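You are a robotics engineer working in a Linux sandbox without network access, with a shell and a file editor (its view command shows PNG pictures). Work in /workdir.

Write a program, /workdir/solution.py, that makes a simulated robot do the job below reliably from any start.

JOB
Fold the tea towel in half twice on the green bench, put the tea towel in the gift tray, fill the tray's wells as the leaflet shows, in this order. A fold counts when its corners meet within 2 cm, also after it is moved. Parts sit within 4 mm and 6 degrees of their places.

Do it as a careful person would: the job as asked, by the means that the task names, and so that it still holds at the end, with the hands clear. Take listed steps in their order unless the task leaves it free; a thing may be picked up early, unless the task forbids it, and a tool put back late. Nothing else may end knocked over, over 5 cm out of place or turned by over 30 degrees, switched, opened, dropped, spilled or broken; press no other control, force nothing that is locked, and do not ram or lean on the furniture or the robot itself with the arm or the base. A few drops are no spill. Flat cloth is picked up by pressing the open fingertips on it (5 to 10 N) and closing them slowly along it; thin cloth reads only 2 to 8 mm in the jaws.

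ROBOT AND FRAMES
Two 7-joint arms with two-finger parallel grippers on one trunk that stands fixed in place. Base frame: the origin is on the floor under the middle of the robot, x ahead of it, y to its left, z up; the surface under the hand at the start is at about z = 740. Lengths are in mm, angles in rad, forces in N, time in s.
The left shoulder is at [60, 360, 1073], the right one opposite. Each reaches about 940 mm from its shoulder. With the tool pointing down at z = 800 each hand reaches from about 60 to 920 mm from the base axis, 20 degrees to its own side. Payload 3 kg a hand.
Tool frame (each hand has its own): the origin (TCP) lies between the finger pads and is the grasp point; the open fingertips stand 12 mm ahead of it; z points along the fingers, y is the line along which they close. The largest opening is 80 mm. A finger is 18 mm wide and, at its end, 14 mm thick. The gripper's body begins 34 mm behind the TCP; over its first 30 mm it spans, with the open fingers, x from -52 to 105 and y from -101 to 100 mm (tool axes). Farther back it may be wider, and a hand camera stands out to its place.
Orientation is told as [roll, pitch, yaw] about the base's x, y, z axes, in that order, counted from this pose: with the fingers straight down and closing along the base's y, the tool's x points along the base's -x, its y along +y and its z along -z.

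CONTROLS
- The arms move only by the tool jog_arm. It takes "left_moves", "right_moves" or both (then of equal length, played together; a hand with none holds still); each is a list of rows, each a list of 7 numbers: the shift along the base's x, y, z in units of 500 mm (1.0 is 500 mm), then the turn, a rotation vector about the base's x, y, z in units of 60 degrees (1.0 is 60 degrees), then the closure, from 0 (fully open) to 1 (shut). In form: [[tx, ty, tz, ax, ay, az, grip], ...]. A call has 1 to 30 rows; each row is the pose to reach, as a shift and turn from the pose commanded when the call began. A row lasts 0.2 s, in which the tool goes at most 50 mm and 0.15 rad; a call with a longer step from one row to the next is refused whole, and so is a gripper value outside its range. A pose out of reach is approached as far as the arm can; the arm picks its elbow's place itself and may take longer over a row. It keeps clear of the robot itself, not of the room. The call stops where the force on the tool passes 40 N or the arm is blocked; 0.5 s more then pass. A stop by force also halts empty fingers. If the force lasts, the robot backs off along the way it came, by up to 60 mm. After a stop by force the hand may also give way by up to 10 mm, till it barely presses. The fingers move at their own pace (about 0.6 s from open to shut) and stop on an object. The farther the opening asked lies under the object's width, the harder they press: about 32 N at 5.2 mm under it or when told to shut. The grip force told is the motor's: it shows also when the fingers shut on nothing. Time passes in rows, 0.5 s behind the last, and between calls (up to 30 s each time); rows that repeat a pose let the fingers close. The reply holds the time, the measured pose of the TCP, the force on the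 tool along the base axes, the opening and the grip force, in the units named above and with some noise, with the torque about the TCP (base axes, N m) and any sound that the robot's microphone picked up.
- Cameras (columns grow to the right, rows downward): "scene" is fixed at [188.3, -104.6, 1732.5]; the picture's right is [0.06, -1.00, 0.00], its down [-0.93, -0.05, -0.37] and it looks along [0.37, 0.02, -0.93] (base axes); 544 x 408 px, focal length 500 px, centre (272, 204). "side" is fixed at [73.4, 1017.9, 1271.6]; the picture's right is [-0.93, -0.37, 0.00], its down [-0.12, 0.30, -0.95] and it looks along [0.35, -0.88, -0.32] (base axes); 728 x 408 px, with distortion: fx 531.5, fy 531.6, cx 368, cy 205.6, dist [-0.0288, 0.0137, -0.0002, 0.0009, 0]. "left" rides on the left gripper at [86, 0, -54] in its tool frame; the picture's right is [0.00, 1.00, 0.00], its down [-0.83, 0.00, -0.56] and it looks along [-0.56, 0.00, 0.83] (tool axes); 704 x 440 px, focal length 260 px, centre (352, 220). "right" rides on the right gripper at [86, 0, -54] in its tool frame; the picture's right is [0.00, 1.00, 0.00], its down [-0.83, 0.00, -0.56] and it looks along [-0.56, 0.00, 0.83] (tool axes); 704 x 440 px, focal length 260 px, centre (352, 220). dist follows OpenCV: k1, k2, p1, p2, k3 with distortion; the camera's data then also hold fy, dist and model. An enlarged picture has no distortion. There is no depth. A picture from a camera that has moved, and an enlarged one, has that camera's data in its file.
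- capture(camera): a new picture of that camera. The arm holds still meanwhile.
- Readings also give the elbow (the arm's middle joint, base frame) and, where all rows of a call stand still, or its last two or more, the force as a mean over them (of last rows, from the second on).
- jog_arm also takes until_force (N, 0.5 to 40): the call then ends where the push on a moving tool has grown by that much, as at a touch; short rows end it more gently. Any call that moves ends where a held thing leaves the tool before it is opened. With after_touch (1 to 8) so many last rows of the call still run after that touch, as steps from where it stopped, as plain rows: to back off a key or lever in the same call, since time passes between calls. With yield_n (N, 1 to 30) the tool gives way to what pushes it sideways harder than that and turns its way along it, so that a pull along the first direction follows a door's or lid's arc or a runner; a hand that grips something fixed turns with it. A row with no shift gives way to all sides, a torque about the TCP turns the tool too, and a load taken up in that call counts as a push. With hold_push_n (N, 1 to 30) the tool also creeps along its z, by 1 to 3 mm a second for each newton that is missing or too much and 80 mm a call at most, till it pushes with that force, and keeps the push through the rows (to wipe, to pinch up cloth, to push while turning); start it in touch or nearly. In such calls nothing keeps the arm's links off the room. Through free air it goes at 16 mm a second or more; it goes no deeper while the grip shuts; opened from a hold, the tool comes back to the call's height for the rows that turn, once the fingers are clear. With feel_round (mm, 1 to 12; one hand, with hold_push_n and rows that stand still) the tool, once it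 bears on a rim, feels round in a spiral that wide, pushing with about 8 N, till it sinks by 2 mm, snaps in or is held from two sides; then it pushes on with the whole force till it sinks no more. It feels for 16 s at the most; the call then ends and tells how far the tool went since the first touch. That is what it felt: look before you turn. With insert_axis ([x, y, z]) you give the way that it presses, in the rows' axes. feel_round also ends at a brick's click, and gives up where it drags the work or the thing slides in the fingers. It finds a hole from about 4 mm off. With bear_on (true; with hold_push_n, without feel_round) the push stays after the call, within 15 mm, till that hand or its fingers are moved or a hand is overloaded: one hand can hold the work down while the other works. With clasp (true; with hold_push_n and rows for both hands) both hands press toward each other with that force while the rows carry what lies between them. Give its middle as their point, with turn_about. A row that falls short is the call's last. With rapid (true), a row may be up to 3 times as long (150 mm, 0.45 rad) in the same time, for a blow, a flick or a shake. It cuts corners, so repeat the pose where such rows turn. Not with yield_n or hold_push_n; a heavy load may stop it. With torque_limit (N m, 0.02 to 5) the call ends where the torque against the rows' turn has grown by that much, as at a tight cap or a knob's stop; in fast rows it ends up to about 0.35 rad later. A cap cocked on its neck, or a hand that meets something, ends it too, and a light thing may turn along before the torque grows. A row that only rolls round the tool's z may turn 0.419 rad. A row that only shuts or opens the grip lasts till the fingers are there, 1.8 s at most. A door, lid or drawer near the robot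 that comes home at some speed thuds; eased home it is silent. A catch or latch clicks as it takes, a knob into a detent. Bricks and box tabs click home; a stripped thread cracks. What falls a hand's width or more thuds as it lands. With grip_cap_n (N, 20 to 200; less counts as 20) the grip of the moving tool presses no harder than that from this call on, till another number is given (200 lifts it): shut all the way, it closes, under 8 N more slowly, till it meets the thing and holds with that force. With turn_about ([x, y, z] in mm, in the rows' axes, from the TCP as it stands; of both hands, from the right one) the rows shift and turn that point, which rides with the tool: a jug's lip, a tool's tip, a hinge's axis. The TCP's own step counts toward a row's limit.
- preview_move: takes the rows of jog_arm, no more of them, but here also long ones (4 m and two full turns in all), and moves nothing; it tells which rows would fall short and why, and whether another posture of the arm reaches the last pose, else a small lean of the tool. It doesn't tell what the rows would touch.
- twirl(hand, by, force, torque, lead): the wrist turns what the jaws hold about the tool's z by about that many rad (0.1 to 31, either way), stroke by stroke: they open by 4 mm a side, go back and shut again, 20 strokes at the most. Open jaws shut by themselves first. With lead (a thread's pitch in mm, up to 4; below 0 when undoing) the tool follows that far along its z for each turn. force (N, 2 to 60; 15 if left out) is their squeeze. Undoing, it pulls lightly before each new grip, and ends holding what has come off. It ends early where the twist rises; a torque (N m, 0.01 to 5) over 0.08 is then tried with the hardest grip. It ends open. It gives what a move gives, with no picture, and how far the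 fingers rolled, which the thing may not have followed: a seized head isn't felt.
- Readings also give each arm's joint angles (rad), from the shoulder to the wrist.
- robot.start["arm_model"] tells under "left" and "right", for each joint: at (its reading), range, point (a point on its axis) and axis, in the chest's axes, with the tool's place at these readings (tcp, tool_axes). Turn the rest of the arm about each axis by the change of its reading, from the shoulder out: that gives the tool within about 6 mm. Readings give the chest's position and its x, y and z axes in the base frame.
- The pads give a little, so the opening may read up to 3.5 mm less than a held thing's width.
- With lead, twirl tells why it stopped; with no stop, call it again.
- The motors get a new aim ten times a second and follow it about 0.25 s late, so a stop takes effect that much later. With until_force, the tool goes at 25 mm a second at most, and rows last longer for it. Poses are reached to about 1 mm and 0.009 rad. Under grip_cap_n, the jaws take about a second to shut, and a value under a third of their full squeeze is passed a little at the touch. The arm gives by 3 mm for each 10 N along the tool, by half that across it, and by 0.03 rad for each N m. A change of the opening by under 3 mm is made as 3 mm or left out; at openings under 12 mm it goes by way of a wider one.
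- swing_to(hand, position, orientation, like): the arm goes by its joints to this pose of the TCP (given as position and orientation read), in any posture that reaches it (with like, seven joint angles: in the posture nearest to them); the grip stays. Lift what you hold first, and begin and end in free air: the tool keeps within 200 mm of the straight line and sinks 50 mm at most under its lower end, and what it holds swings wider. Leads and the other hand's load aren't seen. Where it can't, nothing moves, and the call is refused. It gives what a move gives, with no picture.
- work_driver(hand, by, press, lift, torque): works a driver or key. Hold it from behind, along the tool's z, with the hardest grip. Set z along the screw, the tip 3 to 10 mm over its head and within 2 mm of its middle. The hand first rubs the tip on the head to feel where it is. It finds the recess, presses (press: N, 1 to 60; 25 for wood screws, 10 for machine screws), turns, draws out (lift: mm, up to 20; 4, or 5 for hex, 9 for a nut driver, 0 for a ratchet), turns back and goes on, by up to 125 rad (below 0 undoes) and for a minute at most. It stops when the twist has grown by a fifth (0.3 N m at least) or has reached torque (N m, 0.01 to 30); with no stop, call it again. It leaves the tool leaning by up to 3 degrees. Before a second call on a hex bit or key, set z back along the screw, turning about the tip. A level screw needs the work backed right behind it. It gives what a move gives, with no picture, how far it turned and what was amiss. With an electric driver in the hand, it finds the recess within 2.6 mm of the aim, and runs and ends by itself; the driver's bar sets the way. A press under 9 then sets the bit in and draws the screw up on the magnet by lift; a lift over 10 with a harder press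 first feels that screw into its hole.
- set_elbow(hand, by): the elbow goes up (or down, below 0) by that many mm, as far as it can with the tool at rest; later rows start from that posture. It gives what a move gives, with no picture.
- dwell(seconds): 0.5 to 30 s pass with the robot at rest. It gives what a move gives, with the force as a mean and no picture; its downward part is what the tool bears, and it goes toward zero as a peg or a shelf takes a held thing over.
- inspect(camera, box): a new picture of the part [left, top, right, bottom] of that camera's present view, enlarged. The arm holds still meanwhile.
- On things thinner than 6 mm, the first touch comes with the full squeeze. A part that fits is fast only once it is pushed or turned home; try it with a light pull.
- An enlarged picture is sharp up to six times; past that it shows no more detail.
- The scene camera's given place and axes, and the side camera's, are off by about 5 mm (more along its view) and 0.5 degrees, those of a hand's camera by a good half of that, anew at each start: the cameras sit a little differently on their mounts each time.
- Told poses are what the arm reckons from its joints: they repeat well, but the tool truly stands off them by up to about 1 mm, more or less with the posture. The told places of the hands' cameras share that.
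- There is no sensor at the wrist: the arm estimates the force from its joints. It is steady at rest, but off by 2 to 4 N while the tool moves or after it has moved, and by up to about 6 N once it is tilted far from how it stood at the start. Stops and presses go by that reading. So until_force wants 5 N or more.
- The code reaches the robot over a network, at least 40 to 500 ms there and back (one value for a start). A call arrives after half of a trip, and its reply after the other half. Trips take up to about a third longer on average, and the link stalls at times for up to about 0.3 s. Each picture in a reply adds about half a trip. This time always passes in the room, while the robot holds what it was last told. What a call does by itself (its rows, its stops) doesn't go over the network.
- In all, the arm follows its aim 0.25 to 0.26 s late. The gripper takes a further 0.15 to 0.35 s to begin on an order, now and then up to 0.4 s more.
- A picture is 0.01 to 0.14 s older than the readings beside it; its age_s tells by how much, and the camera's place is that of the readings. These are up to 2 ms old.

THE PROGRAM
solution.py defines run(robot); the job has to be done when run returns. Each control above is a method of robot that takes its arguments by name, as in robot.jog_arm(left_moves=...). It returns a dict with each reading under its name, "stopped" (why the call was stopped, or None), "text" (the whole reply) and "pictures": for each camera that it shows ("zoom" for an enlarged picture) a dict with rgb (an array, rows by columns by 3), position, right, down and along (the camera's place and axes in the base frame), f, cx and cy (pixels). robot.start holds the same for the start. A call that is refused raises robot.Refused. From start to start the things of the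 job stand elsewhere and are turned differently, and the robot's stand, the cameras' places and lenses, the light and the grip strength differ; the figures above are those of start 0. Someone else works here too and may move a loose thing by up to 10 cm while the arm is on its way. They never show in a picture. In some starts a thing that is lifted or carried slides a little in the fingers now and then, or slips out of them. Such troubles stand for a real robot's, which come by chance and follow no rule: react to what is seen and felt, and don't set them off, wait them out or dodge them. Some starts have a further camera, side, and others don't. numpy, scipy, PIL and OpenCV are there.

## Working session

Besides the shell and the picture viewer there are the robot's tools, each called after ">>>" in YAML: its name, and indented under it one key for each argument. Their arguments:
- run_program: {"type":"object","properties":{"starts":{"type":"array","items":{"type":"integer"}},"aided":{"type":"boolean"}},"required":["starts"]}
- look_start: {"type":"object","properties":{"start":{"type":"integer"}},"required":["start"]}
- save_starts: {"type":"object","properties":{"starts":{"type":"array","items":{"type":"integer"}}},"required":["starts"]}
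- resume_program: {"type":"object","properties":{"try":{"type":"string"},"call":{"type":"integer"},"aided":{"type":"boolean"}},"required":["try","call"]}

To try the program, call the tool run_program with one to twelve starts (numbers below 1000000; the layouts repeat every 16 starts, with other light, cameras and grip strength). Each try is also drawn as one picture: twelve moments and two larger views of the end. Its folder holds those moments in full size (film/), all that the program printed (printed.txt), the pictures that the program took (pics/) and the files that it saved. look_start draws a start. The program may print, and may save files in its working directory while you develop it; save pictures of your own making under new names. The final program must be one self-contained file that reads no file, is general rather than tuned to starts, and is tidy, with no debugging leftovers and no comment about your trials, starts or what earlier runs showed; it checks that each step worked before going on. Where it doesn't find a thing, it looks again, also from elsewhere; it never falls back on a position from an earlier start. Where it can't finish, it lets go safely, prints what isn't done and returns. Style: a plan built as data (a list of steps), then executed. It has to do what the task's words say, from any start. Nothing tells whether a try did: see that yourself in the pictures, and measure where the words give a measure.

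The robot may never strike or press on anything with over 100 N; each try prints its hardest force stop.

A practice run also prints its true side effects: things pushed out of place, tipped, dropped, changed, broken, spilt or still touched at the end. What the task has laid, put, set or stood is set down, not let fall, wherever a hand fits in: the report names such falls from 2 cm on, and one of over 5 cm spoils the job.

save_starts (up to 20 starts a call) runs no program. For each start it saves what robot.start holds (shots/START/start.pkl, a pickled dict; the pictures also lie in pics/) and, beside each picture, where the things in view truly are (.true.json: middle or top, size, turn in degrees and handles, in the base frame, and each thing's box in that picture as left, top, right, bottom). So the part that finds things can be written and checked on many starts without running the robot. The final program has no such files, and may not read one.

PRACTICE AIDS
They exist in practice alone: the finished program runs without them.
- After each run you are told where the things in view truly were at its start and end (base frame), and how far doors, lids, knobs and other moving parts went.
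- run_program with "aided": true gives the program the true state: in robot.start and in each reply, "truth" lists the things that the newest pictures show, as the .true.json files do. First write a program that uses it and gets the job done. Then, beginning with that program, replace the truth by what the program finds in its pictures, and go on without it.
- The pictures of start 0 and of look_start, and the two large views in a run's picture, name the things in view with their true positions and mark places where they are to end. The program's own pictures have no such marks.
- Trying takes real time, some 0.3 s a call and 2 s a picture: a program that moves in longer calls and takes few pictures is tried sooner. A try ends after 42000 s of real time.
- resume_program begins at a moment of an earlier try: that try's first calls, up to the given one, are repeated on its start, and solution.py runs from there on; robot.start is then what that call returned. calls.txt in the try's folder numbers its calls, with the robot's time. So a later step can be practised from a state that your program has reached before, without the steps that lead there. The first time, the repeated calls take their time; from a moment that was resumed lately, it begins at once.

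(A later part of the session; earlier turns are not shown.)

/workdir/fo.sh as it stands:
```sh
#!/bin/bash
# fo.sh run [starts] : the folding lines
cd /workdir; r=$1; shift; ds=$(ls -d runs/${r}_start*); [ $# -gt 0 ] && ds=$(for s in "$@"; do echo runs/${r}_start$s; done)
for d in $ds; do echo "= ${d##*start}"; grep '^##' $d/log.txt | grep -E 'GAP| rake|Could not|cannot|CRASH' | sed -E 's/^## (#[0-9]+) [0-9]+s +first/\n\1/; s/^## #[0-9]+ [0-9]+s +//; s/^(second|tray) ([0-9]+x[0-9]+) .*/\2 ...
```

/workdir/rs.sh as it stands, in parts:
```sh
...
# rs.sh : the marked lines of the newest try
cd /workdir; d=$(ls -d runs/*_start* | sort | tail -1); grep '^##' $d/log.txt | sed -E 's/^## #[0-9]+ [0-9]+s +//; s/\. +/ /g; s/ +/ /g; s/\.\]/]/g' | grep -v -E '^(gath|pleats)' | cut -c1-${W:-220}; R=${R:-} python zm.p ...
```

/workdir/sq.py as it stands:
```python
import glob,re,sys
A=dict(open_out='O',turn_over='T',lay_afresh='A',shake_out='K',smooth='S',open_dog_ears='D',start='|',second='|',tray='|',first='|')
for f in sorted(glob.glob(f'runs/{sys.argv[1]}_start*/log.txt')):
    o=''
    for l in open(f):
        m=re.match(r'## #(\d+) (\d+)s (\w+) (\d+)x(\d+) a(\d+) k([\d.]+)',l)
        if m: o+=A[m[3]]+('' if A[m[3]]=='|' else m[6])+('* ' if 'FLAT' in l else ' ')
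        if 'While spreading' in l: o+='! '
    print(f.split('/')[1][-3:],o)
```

```bash
cd /workdir; ./fo.sh 164 132 133 138 142 144 148 | cut -c1-700;  python sq.py 164; for s in 122 135; do grep '^##' runs/164_start$s/log.txt | sed -E 's/^## #[0-9]+ [0-9]+s +//; s/, /,/g' | cut -c1-110 | tr '\n' ';' | sed -E 's/;(try|held|place)/\n\1/g'; echo; done; grep -h feel runs/164_start1{22,35}/log.txt | sed -E 's/.*\] (.* \[.*)$/\1/; s/[0-9.]+/N/g' | sort | uniq -c | cut -c1-300
```

```text
= 132
#198 332x232 G2 7 [0,5,5] [1,1,1] rake [3.2,5.1] >laid y2,4,-10 x1,9,10 z1,2,9,23 G26 >fold y2,6,-2 x1,4,8 z1,2,5,14 G15 >under y3,6,-1 x2,3,8 z0,1,2,3 G9 >press y2,6,-2 x1,4,8 z1,2,4,13 G15 >ridge19.8 y3,5,-17 x1,2,8 z1,2,4,4 G23 >pleat y3,6,-5 x1,4,6 z1,2,4,7 G12 >tray y0,7,-10 x-1,10,12 z5,6,9,11 G17 
= 133
#206 329x229 G5 7 [-1,-1,5] [2,-5,4] rake [3.0,3.4] >laid y-15,26,-11 x-5,9,4 z1,3,15,29 G45 >fold y-15,37,2 x-5,7,1 z1,3,11,6 G54 >under y-14,37,2 x-4,7,1 z1,1,11,3 G53 >press y-15,37,3 x-5,7,0 z1,3,11,6 G54 >ridge2.3 y-14,37,-20 x-5,6,5 z1,2,11,3 G58 >pleat y-14,38,1 x-5,4,-2 z1,3,11,6 G53 >tray y-2,48,16 x-3,9,3 z5,6,17,9 G53 
= 138
#219 332x232 G6 9 [3,2,8] [0,2,6] rake [2.9,4.9] >laid y1,5,-1 x-1,0,2 z1,4,5,18 G17 >fold y1,6,3 x0,-4,1 z1,3,2,11 G11 >under y2,6,4 x-1,-6,1 z0,1,2,3 G9 >press y2,6,4 x-1,-4,1 z1,3,2,11 G11 >ridge15.7 y2,6,-3 x0,-5,2 z0,1,3,3 G11 >pleat y1,6,5 x-1,-5,1 z1,3,2,10 G10 >tray y3,7,3 x0,1,3 z5,7,7,15 G11 
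= 142
#237 331x230 G3 6 [1,-3,5] [0,-2,2] rake [3.4,3.4] >laid y-4,7,-19 x-2,8,19 z5,5,16,18 G30 >fold y-4,0,-40 x-1,8,16 z3,4,16,17 G45 >under y-3,-2,-40 x-1,6,14 z5,6,14,5 G42 >press y-3,0,-41 x-1,6,15 z4,5,10,17 G46 >ridge8.4 y-4,4,-49 x-1,8,15 z3,3,11,4 G54 >pleat y-4,8,-41 x-1,9,9 z4,4,12,6 G49 >tray y-3,33,-34 x-2,11,1 z8,10,13,8 G68 
= 144
#233 331x230 G2 3 [-1,1,1] [2,-1,2] rake [2.6,4.1] >laid y-1,1,-3 x2,9,17 z1,3,23,21 G26 >fold y-1,10,4 x2,7,14 z1,3,9,10 G17 >under y0,10,5 x2,8,15 z0,1,2,3 G16 >press y0,11,5 x2,8,15 z1,3,9,11 G19 >ridge2.2 y0,10,-9 x2,8,16 z1,2,10,3 G22 >pleat y2,12,8 x1,7,13 z1,2,7,9 G17 >tray y2,8,-3 x0,13,14 z5,6,13,12 G17 
= 148
CRASH clear_bench self.packer.set_aside(relief,itertools.filterfalse(self.is_aside,relief.parts),self.is_in_the_way) ~~~~~~~~~~~~~~~~~~~~~^^^^^^^^^^^^^^^^^^^^^^^^^^^^^^^^^^^^^^^^^^^^^^^^^^^^^^^^^^^^^^^^^^^^^^^^^^^^^^^^ File "solution.py",line 1579,in set_aside self.bring(relief,errand) ~~~~~~~~~~^^^^^^^^^^^^^^^^ File "solution.py",line 1537,in bring self.check_hold(kind) ~~~~~~~~~~~~~~~^^^^^^ File "solution.py",line 1524,in check_hold raise Trouble(f'the {kind.name} is not between the fingers')<run_path>.Trouble: the copper cup is not between the fingers 
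122 
128 | O89 T70 D70 O79 
132 | O88 A104* 
133 | O94 A103* 
135 
138 | O86 A103* 
139 | O83 A104 S103 T78 
140 | O91 
142 | O97 A103* 
144 | O98 A104 S105* 
148 
151 | O35 O40 
well [415.8,-282.3,794.0,0.0];pick [702.3,-132.1,790.0,0.0]
try (0,0) err [0.3,0.9] [0.1,0.2] at [0.9,0.7,0.1] 0 [417.0,-282.0] [450.0,-143.0];seen [-0.1,0.2] 0 [417.0,-282.0] [450.0,-143.0]
try (1.3,0) err [-0.1,0.5] [-0.1,-0.0] at [0.4,0.5,-0.2] 0 [417.0,-282.0] [450.0,-143.0];seen [0.5,-0.1] 0 [417.0,-282.0] [450.0,-143.0]
try (-1.3,0) err [-0.0,-0.5] [0.1,0.1] at [-1.2,-0.6,17.2] 0 [415.0,-283.0] [450.0,-143.0];feel [-1.0,0.4,-0.9] 19 0 [416.0,-282.0] [452.0,-144.0] None [];seen [-1.3,0.1] 0 [416.0,-282.0] [452.0,-144.0]
try (0,1.3) err [-0.2,-0.4] [-0.1,0.0] at [-0.4,0.7,16.6] 1 [416.0,-281.0] [452.0,-143.0];feel [0.6,1.4,-1.2] 19 0 [416.0,-280.0] [455.0,-143.0] None [];seen [0.5,1.0] 0 [416.0,-280.0] [455.0,-143.0]
try (0,-1.3) err [0.3,0.0] [0.2,0.0] at [0.1,-1.7,18.0] 0 [416.0,-282.0] [455.0,-144.0];feel [0.8,-1.3,-0.4] 19 0 [416.0,-282.0] [457.0,-145.0] None [];seen [0.4,-2.0] 0 [416.0,-282.0] [457.0,-145.0]
try (2.4,0) err [-0.2,0.4] [0.2,-0.1] at [2.2,0.2,18.4] 0 [418.0,-283.0] [458.0,-145.0];feel [3.6,0.5,0.1] 19 0 [419.0,-282.0] [461.0,-146.0] None [];seen [2.5,-0.2] 0 [419.0,-283.0] [461.0,-146.0]
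try (-2.4,0) err [0.0,0.1] [0.1,-0.1] at [-2.5,-0.1,0.2] 0 [416.0,-283.0] [460.0,-146.0];seen [-2.8,-0.7] 0 [416.0,-283.0] [460.0,-146.0]
try (0,2.4) err [-0.0,0.2] [0.1,0.0] at [0.1,2.5,-0.7] 0 [416.0,-281.0] [460.0,-146.0];seen [-0.1,2.0] 0 [416.0,-281.0] [460.0,-146.0]
try (0,-2.4) err [-0.8,0.6] [-0.1,-0.0] at [-0.4,-2.3,-0.2] 0 [416.0,-284.0] [460.0,-147.0];seen [0.1,-2.7] 0 [416.0,-284.0] [460.0,-147.0]
try (3.6,0) err [-0.0,-0.8] [-0.2,0.0] at [3.2,-0.9,-0.4] 1 [419.0,-285.0] [461.0,-147.0];seen [2.8,-0.4] 0 [419.0,-284.0] [461.0,-147.0]
try (-3.6,0) err [-0.2,-0.4] [0.0,0.1] at [-4.0,-0.2,20.9] 1 [415.0,-285.0] [461.0,-148.0];feel [-4.9,1.1,13.5] 17 15 [408.0,-283.0] [454.0,-148.0] None [];lower copper cup 10.8 up48;again 10.799999999999955;CRASH Traceback (most recent call last):  File "solution.py",line 1960,in run    try: test(robot,j)         ~~
place [374.0,-471.0,889.0,0.0,0.0,0.0]
held 0 [-0.3,0.5,-69.0] [746.0,907.0] [-2.8,-1.3,-1.8] [0.22,-0.4,0.12] 31.6;slid 2 [-0.3,2.3,-75.1] [740.0,901.0] [-2.2,-1.4,-1.2] [0.15,-0.26,0.14] 30.8;dragged 8 [10.2,1.8,-74.7] [739.0,905.0] [0.5,-0.1,1.3] [0.19,-0.2,0.0] 30.8;lower pocket flask 7.6 up7;lower 7.6 7 [8.7,2.1,-74.6] [740.0,904.0] [-1.8,-0.7,-1.7] [-0.04,-0.27,0.02] 30.8;back 5 [6.5,1.4,-74.2] [740.0,904.0] [-2.0,0.1,-0.7] [0.01,-0.1,0.02] 30.8;back 4 [5.4,2.1,-75.0] [740.0,903.0] [-2.2,0.2,-0.2] [0.03,-0.13,-0.17] 30.8;back 3 [3.8,1.4,-74.9] [740.0,902.0] [-3.5,-1.4,-0.5] [0.15,-0.27,-0.05] 30.8;free 0 [7.8,3.5,-75.9] [740.0,900.0] [-2.8,0.1,-0.5] [0.04,-0.09,0.0] 55.0
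held 0 [1.4,0.3,-68.4] [745.0,906.0] [-2.2,1.5,-0.9] [0.13,-0.24,0.11] 31.6;slid 0 [0.2,0.0,-74.6] [740.0,900.0] [-1.3,0.4,-2.2] [0.1,-0.08,0.09] 30.8;dragged 0 [1.4,0.0,-74.8] [740.0,900.0] [0.3,1.7,1.1] [0.04,0.03,0.09] 30.8;lower pocket flask 5.6 up7;lower 5.6 0 [-0.1,0.6,-74.6] [740.0,900.0] [1.5,0.9,0.2] [0.1,0.11,-0.1] 30.8;free 0 [-1.2,0.5,-74.6] [740.0,900.0] [-1.1,0.8,-1.6] [-0.09,-0.04,0.09] 55.0
held 0 [0.8,-0.3,-68.4] [747.0,907.0] [-1.6,-0.7,-2.0] [0.15,-0.12,-0.02] 31.6;slid 0 [1.1,0.0,-75.6] [740.0,900.0] [-2.4,-0.9,-2.1] [0.24,-0.17,0.08] 30.8;dragged 0 [0.5,-0.4,-75.7] [740.0,900.0] [-2.0,0.7,-1.6] [-0.27,-0.1,0.05] 30.8;lower pocket flask 6.5 up7;lower 6.5 0 [-0.1,0.1,-75.5] [740.0,900.0] [-1.5,-0.5,-0.6] [-0.02,-0.27,-0.06] 30.8;free 0 [-0.1,0.1,-75.5] [740.0,900.0] [-1.6,-1.7,-2.4] [0.27,-0.05,0.05] 55.0;
well [415.9,-281.7,794.0,0.0];pick [498.8,68.2,790.0,-0.0]
try (0,0) err [0.1,-0.3] [-0.1,-0.0] at [0.3,-0.1,-0.2] 0 [416.0,-282.0] [450.0,-143.0];seen [-1.0,0.0] 0 [416.0,-282.0] [450.0,-143.0]
try (1.3,0) err [-0.3,0.3] [0.1,0.0] at [0.8,0.0,17.7] 0 [417.0,-282.0] [450.0,-143.0];feel [3.0,2.1,-1.2] 5 0 [419.0,-280.0] [452.0,-142.0] stopped in row 5 (right hand): it sank and bears again,o;seen [3.2,2.8] 0 [419.0,-280.0] [452.0,-142.0]
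try (-1.3,0) err [-0.3,0.1] [0.1,0.0] at [-1.4,-0.2,-0.3] 0 [418.0,-279.0] [452.0,-141.0];seen [-1.2,0.3] 0 [418.0,-279.0] [452.0,-141.0]
try (0,1.3) err [-1.1,0.1] [0.1,0.0] at [-0.5,1.2,17.7] 0 [418.0,-278.0] [452.0,-140.0];feel [0.1,1.5,-0.5] 4 1 [418.0,-277.0] [452.0,-138.0] stopped in row 5 (right hand): it sank and bears again,o;seen [0.0,2.4] 0 [418.0,-277.0] [452.0,-138.0]
try (0,-1.3) err [-0.2,0.0] [0.2,0.1] at [0.4,-1.3,-0.3] 0 [418.0,-278.0] [452.0,-138.0];seen [0.8,-1.1] 0 [418.0,-278.0] [452.0,-138.0]
try (2.4,0) err [-0.6,-0.1] [-0.2,-0.1] at [1.4,-0.0,17.4] 0 [420.0,-277.0] [453.0,-138.0];feel [2.7,-0.0,-1.2] 3 0 [421.0,-278.0] [454.0,-138.0] stopped in row 5 (right hand): it sank and bears again,;seen [2.8,0.3] 0 [421.0,-278.0] [454.0,-138.0]
try (-2.4,0) err [0.1,-0.3] [0.1,0.0] at [-2.1,-0.8,17.1] 1 [419.0,-278.0] [453.0,-139.0];feel [-2.6,-3.8,0.5] 5 5 [417.0,-281.0] [450.0,-141.0] stopped in row 5 (right hand): it sank and bears again,;seen [-6.5,-3.6] 0 [415.0,-281.0] [450.0,-141.0]
try (0,2.4) err [0.0,0.2] [-0.1,0.1] at [-0.1,2.6,-0.3] 0 [415.0,-278.0] [450.0,-140.0];seen [0.1,2.9] 0 [415.0,-278.0] [450.0,-140.0]
try (0,-2.4) err [0.5,0.0] [0.1,-0.1] at [0.4,-2.5,-0.2] 0 [415.0,-280.0] [450.0,-141.0];seen [0.3,-1.9] 0 [415.0,-280.0] [450.0,-141.0]
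try (3.6,0) err [-0.4,-0.2] [0.1,-0.1] at [3.0,0.1,21.3] 0 [419.0,-280.0] [450.0,-141.0];feel [2.9,-0.1,-1.1] 5 0 [418.0,-280.0] [451.0,-140.0] stopped in row 5 (right hand): it sank and bears again,;seen [2.9,0.5] 0 [418.0,-280.0] [451.0,-140.0]
try (-3.6,0) err [0.1,0.3] [-0.0,0.3] at [-3.8,-0.4,-0.5] 0 [414.0,-280.0] [450.0,-141.0];seen [-4.3,-0.2] 0 [414.0,-280.0] [450.0,-141.0]
try (0,3.6) err [0.1,-0.0] [0.0,-0.3] at [0.3,3.9,21.8] 0 [414.0,-276.0] [449.0,-141.0];feel [-0.8,1.3,-4.4] 10 1 [413.0,-278.0] [448.0,-139.0] stopped in row 5 (right hand): it sank and bears again;seen [-1.6,1.9] 0 [412.0,-278.0] [448.0,-139.0]
try (0,-3.6) err [0.2,-0.5] [0.1,-0.1] at [-0.0,-3.1,21.1] 1 [412.0,-281.0] [448.0,-139.0];feel [0.8,0.6,-2.5] 11 3 [412.0,-278.0] [447.0,-141.0] stopped in row 5 (right hand): it sank and bears again,;seen [-0.5,-1.0] 0 [412.0,-279.0] [447.0,-141.0]
place [396.0,-471.0,889.0,-0.0,0.0,-0.0]
held 0 [-0.5,-0.6,-68.6] [747.0,907.0] [-0.3,-2.2,0.2] [0.1,-0.1,-0.08] 31.5;slid 0 [-0.6,-0.4,-76.1] [740.0,900.0] [-1.2,-1.5,2.2] [0.09,-0.13,-0.11] 31.4;dragged 17 [22.8,0.4,-72.7] [737.0,910.0] [-1.3,-1.9,0.8] [0.23,-0.03,-0.07] 31.2;lower pocket flask 6.3 up7;lower 6.3 16 [22.0,-0.2,-72.3] [737.0,909.0] [0.9,-0.4,2.4] [0.01,0.07,0.02] 31.2;back 12 [16.2,-0.5,-73.7] [738.0,908.0] [-2.5,-0.1,4.2] [-0.11,0.0,-0.13] 31.2;back 8 [10.0,-0.5,-74.9] [738.0,906.0] [-2.2,-0.5,6.2] [0.09,0.02,-0.17] 31.2;back 4 [4.7,-0.5,-75.6] [739.0,903.0] [-1.8,-1.2,3.2] [0.11,0.08,-0.22] 31.2;back 0 [-0.1,0.0,-75.1] [740.0,900.0] [-2.7,-1.3,4.5] [0.3,-0.06,-0.09] 31.2;free 0 [0.1,-0.1,-75.1] [740.0,900.0] [-1.3,-1.6,0.8] [0.15,0.11,-0.06] 55.2
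held 0 [0.4,-0.4,-69.4] [746.0,907.0] [0.0,-2.0,-0.3] [0.33,0.07,-0.11] 31.4;slid 0 [0.6,-0.4,-74.6] [740.0,900.0] [-1.1,-1.3,0.2] [0.3,-0.01,-0.11] 31.2;dragged 16 [22.0,-0.8,-72.0] [737.0,909.0] [0.0,0.5,1.9] [0.09,-0.1,0.2] 31.4;lower pocket flask 6.0 up7;lower 6.0 15 [21.2,-1.2,-72.0] [737.0,909.0] [-1.3,-1.3,-0.7] [0.33,-0.1,0.16] 31.4;back 11 [14.8,-1.4,-73.2] [738.0,907.0] [-3.5,-1.8,3.0] [0.05,-0.11,0.11] 31.2;back 6 [9.2,-1.3,-74.1] [739.0,905.0] [-1.8,-1.8,2.5] [-0.03,0.08,0.11] 31.2;back 2 [3.9,-0.4,-74.3] [740.0,902.0] [-1.5,-2.4,1.0] [0.01,-0.1,0.14] 31.2;free 0 [7.1,-1.2,-74.4] [740.0,900.0] [-1.1,-1.7,-0.3] [0.1,-0.04,0.2] 55.2
held 0 [0.5,-0.6,-69.0] [746.0,907.0] [-0.4,-1.3,-1.5] [0.17,0.16,-0.12] 31.4;slid 0 [0.7,-0.3,-75.5] [740.0,900.0] [-0.5,-1.2,-0.1] [0.2,0.17,-0.08] 31.2;dragged 14 [19.9,-0.3,-72.4] [737.0,909.0] [-2.5,-0.6,0.9] [0.04,0.03,-0.08] 31.2;lower pocket flask 6.5 up7;lower 6.5 14 [19.0,-1.0,-72.5] [737.0,909.0] [-0.1,-0.2,1.1] [0.08,0.0,-0.15] 31.2;back 12 [16.9,-1.4,-72.9] [738.0,908.0] [-2.8,-2.0,0.7] [0.13,-0.26,-0.15] 31.2;back 7 [10.6,-1.4,-74.3] [739.0,906.0] [-3.5,-2.0,2.4] [0.0,-0.32,-0.1] 31.2;back 3 [4.3,-1.1,-74.7] [739.0,903.0] [-2.5,-3.3,2.4] [0.25,-0.13,-0.1] 31.2;free 0 [8.3,-1.1,-75.7] [740.0,900.0] [-2.5,-3.1,1.2] [0.24,-0.25,-0.11] 55.2;
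      5 None []
      7 stopped in row N (right hand): it sank and bears again, or is held from two sides; the commanded pose is now the measured one []
```

```bash
cd /workdir; wc -l src/*.py; cat src/a_base.py src/e_cell.py
```

```text
  238 src/a_base.py
  141 src/b_see.py
  122 src/c_parts.py
  136 src/d_cloth.py
   59 src/e_cell.py
  538 src/f_job.py
  124 src/g_fold.py
  237 src/h_pack.py
  122 src/i_plan.py
 1717 total
"""Fold the tea towel twice, lay it in the gift tray and fill the tray's wells.

Lengths are in mm and angles in rad, in the base frame.  A pose is the vector
[x, y, z, yaw, lean_x, lean_y]: the hand is turned by yaw about the vertical
and its fingers then swing from straight down towards (lean_x, lean_y).
"""
import contextlib
import functools
import itertools
import math
from collections import Counter, namedtuple

import cv2
import numpy as np
from scipy import ndimage, optimize, signal, sparse
from scipy.sparse.csgraph import dijkstra
from scipy.spatial.transform import Rotation

HANDS = ('left', 'right')
SHOULDER = {'left': np.array([60.0, 360.0]), 'right': np.array([60.0, -360.0])}
BENCH = 740.0           # height of the bench top
TOUCH = BENCH + 13      # height of the TCP with the fingertips on the bench
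REACH = 765.0           # from the shoulder, fingers straight down on the bench
WRIST_TRAVEL = 2.65     # to either side of its middle
FINGERS_DOWN = np.diag([-1.0, 1.0, -1.0])


class Trouble(Exception):
    """A step did not have the effect that it should have."""


# ---------------------------------------------------------------- geometry

def vec(*values):
    return np.array(values, float)


def norm(v):
    return float(np.linalg.norm(v))


def unit(v):
    return np.asarray(v, float) / max(norm(v), 1e-9)


def heading(angle):
    return vec(math.cos(angle), math.sin(angle))


def angle_of(v):
    return math.atan2(v[1], v[0])


def across(v):
    return vec(-v[1], v[0])


def nearest_turn(angle, to, period=2 * math.pi):
    return angle + period * round((to - angle) / period)


def pose(xy, z, yaw=0.0, lean=(0.0, 0.0)):
    return vec(xy[0], xy[1], z, yaw, lean[0], lean[1])


def shifted(p, dx=0.0, dy=0.0, dz=0.0):
    return p + vec(dx, dy, dz, 0, 0, 0)


def at_height(p, z):
    return shifted(p, dz=z - p[2])


def tool_axes(p):
    turn = Rotation.from_rotvec([p[5], -p[4], 0]) * Rotation.from_rotvec([0, 0, p[3]])
    return turn.as_matrix() @ FINGERS_DOWN


def read_axes(orientation):
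    return Rotation.from_euler('xyz', orientation).as_matrix() @ FINGERS_DOWN


def reach_limits(z):
    """How near to and far from its shoulder a hand gets at this height, fingers straight down."""
    return (np.interp(z, [760, 830, 980, 1100], [250, 325, 325, 200]),
            np.interp(z, [900, 1100, 1250, 1350], [REACH, 735, 665, 595]))


def within_reach(hand, p):
    out = p[:2] - SHOULDER[hand]
    nearest, farthest = reach_limits(p[2])
    return nearest - 25 < norm(out) - 170 * p[4:] @ unit(out) < farthest + 5


def airborne(hand, xy, z, yaw=0.0, lean=(0.0, 0.0)):
    """A pose that leans further outwards or inwards as far as the arm needs to get there."""
    out = np.asarray(xy, float) - SHOULDER[hand]
    wrist = norm(out) - 200 * unit(out) @ lean
    more = np.clip((wrist - np.clip(wrist, *reach_limits(z))) / 200, -0.5, 0.7)
    most = np.interp(norm(out), [290, 560, 800], [0.05, 0.42, 1.2]) + max(0.0, z - 770) / 600
    return pose(xy, z, yaw, lean + unit(out) * min(more, most - unit(out) @ lean))


def raised(hand, p, z):
    return airborne(hand, p[:2], z, p[3], p[4:])


def easy_yaw(hand, xy):
    """The yaw that has the wrist in the middle of its travel."""
    return angle_of(np.asarray(xy)[:2] - SHOULDER[hand]) + (-0.785 if hand == 'left' else 0.785)


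# ---------------------------------------------------------------- the robot

def rows_for(change, step):
    """How many rows a change of pose takes."""
    return math.ceil(max(norm(change[:3]) / step, (abs(change[3]) + norm(change[4:])) / 0.14, 1) - 1e-6)


class Arms:
    """Moves the hands along poses and keeps their latest readings."""

    def __init__(self, robot):
        self.robot = robot
        self.reading = dict(robot.start)
        self.aim = {hand: pose((0, 0), 0) for hand in HANDS}
        self.aim = {hand: self.measured(hand) for hand in HANDS}
        self.opening = {hand: 80.0 if self.width(hand) > 40 else 0.0 for hand in HANDS}

    def width(self, hand):
        return float(self.reading[hand + '_width'])

    def holds(self, hand):
        return self.opening[hand] == 0 and self.width(hand) > 0.6

    def force(self, hand):
        return np.array(self.reading[hand + '_ft_force'], float)

    def measured(self, hand):
        axes = read_axes(self.reading[hand + '_orientation'])
        lean = unit(axes[:2, 2]) * math.acos(min(1.0, -axes[2, 2]))
        rest = Rotation.from_rotvec([-lean[1], lean[0], 0]).as_matrix() @ axes
        yaw = nearest_turn(angle_of(-rest[:2, 0]), self.aim[hand][3])
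        return vec(*self.reading[hand + '_position'], yaw, *lean)

    def as_moves(self, steps):
        """The robot's form of steps, which maps a hand to its rows, each a pose and an opening."""
        moves = {}
        for hand, rows in steps.items():
            start = self.aim[hand]
            back = tool_axes(start).T
            moves[hand + '_moves'] = [
                [*map(float, (p[:3] - start[:3]) / 500),
                 *map(float, Rotation.from_matrix(tool_axes(p) @ back).as_rotvec() / (math.pi / 3)),
                 float(np.clip(1 - opening / 80, 0, 1))]
                for p, opening in rows]
        return moves

    def can_follow(self, hand, way):
        return 'short' not in self.robot.preview_move(**self.as_moves({hand: [(p, 0) for p in way]}))['text']

    def jog(self, steps, **options):
        reply = self.robot.jog_arm(**self.as_moves(steps), **options)
        self.reading.update(reply)
        cut_short = reply['stopped'] or 'hold_push_n' in options or 'out of reach' in reply['text']
        for hand, rows in steps.items():
            self.aim[hand], self.opening[hand] = rows[-1][0].copy(), rows[-1][1]
            here = self.measured(hand)
            if 'hold_push_n' in options:
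                self.aim[hand] = shifted(here, dz=-0.3 * max(0.0, self.force(hand)[2]))
            elif cut_short or norm(here[:3] - self.aim[hand][:3]) > 8:
                self.aim[hand] = here
        return reply['stopped']

    def move(self, step=45.0, rest=0, opening=None, options=None, **ways):
        """Takes each named hand through its poses, together; tells what stopped them."""
        ways = {hand: [self.aim[hand], *np.atleast_2d(way)] for hand, way in ways.items()}
        rows = {hand: [] for hand in ways}
        for leg in range(1, len(next(iter(ways.values())))):
            spans = [way[leg] - way[leg - 1] for way in ways.values()]
            count = max(rows_for(span, step) for span in spans)
            for hand, span in zip(ways, spans):
                rows[hand] += [ways[hand][leg - 1] + span * (i + 1) / count for i in range(count)]
        for hand in rows:
            width = self.opening[hand] if opening is None else opening
            rows[hand] = [(p, width) for p in rows[hand] + rows[hand][-1:] * rest]
        while any(rows.values()):
            count = min(30, *(self.rows_in_one_call(hand, rows[hand]) for hand in rows))
            stopped = self.jog({hand: rows[hand][:count] for hand in rows}, **(options or {}))
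            if stopped:
                return stopped
            rows = {hand: rows[hand][count:] for hand in rows}
            if any(left and rows_for(left[0][0] - self.aim[hand], 49) > 1 for hand, left in rows.items()):
                return 'out of reach'
        return None

    def rows_in_one_call(self, hand, rows):
        turned = [abs(p[3] - self.aim[hand][3]) > 2.6 for p, _ in rows]
        return turned.index(True) if any(turned) else len(rows)

    def go(self, within=12.0, **how):
        """A move that has to arrive."""
        stopped = self.move(**how)
        for hand in HANDS:
            if hand in how:
                miss = norm(self.measured(hand)[:3] - np.atleast_2d(how[hand])[-1][:3])
                if miss > within:
                    raise Trouble(f'the {hand} hand stayed {miss:.0f} mm short: {stopped}')

    def rise(self, by, *hands):
        self.move(**{hand: raised(hand, self.aim[hand], self.aim[hand][2] + by) for hand in hands})

    def swing(self, hand, target):
        """Goes by the joints to a pose in free air, into the posture with the elbow straight up."""
        orientation = Rotation.from_matrix(tool_axes(target) @ FINGERS_DOWN).as_euler('xyz')
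        mirror, bearing = -1 if hand == 'left' else 1, angle_of(target[:2] - SHOULDER[hand])
        with contextlib.suppress(self.robot.Refused):
            self.reading.update(self.robot.swing_to(
                hand=hand, position=target[:3].tolist(), orientation=orientation.tolist(),
                like=[mirror * bearing, -0.2, 0, 2.2, 0, 1.1, float(mirror * (bearing - target[3]))]))
            self.aim[hand] = target.copy()
            self.aim[hand] = self.measured(hand)

    def untwist(self, *hands, most=0.6):
        """Brings back elbows that have wandered round to the side; the hands have to be in free air."""
        for hand in hands:
            if abs(self.reading[hand + '_joint angles'][2]) > most:
                self.swing(hand, self.aim[hand])

    def raise_elbows(self, *hands):
        """Does the same for elbows that have only begun to wander, with the hands at rest."""
        for hand in hands:
            if abs(self.reading[hand + '_joint angles'][2]) > 0.25:
                with contextlib.suppress(self.robot.Refused):
                    self.reading.update(self.robot.set_elbow(hand=hand, by=200))

    def set_jaws(self, opening, *hands, **options):
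        self.jog({hand: [(self.aim[hand], opening)] for hand in hands}, **options)


# ---------------------------------------------------------------- the job

WORK_DEPTH = 428.0      # from the bench's near edge; the leaflet stands behind
OUTWARDS = {'left': vec(0, 1), 'right': vec(0, -1)}


class Cell:
    """The robot at its bench: what is known of the place, and how to look at it."""

    def __init__(self, robot):
        self.robot, self.arms = robot, Arms(robot)
        self.cast = {hand: None for hand in HANDS}
        self.mount = {hand: np.zeros(6) for hand in HANDS}
        self.near = self.left_edge = self.right_edge = None

    def picture(self, hand):
        data = self.robot.capture(camera=hand)['pictures'][hand]
        picture = Picture(data, self.arms.width(hand), self.cast[hand], self.mount[hand])
        self.cast[hand] = picture.cast
        return picture

    def rest_pose(self, hand):
        return pose((380, 660) if hand == 'left' else (420, -330), 1080)

    def viewpoint(self, hand, xy, height, yaw=0.0, ahead=0.3):
        """A pose with the camera at this height over the bench and xy well in view."""
        at = np.asarray(xy) + (86 - ahead * height) * heading(yaw)
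        return airborne(hand, at, BENCH + height - 54, yaw)

    def travel(self, opening=None, **targets):
        """Takes the hands up, over and down to their poses."""
        ways = {}
        for hand, target in targets.items():
            here = self.arms.aim[hand]
            z = max(min(here[2], 1000), min(target[2], 1000), BENCH + 100)
            ways[hand] = [raised(hand, here, max(z, here[2])), raised(hand, target, max(z, target[2])),
                          shifted(target, dz=12 * (target[2] < z)), target]
        self.arms.go(rest=1, opening=opening, **ways)

    def rest(self, *hands):
        """Takes empty hands out of the way; one that is hindered goes again after the other, at last by its joints."""
        hindered = list(hands)
        for hand in hands * 2:
            with contextlib.suppress(Trouble):
                if hand in hindered:
                    self.travel(opening=80, **{hand: self.rest_pose(hand)})
                    hindered.remove(hand)
        for hand in hindered:
            self.arms.swing(hand, self.rest_pose(hand))
        self.arms.untwist(*hands)

    def survey(self):
        self.arms.go(left=pose((370, 450), 1150, 0, (-0.12, 0)),
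                     right=pose((370, -170), 1150, 0, (-0.12, 0)), opening=80, rest=1)
        pictures = [self.picture(hand) for hand in HANDS]
        self.near, self.left_edge, self.right_edge = find_bench(pictures)
        return pictures
```

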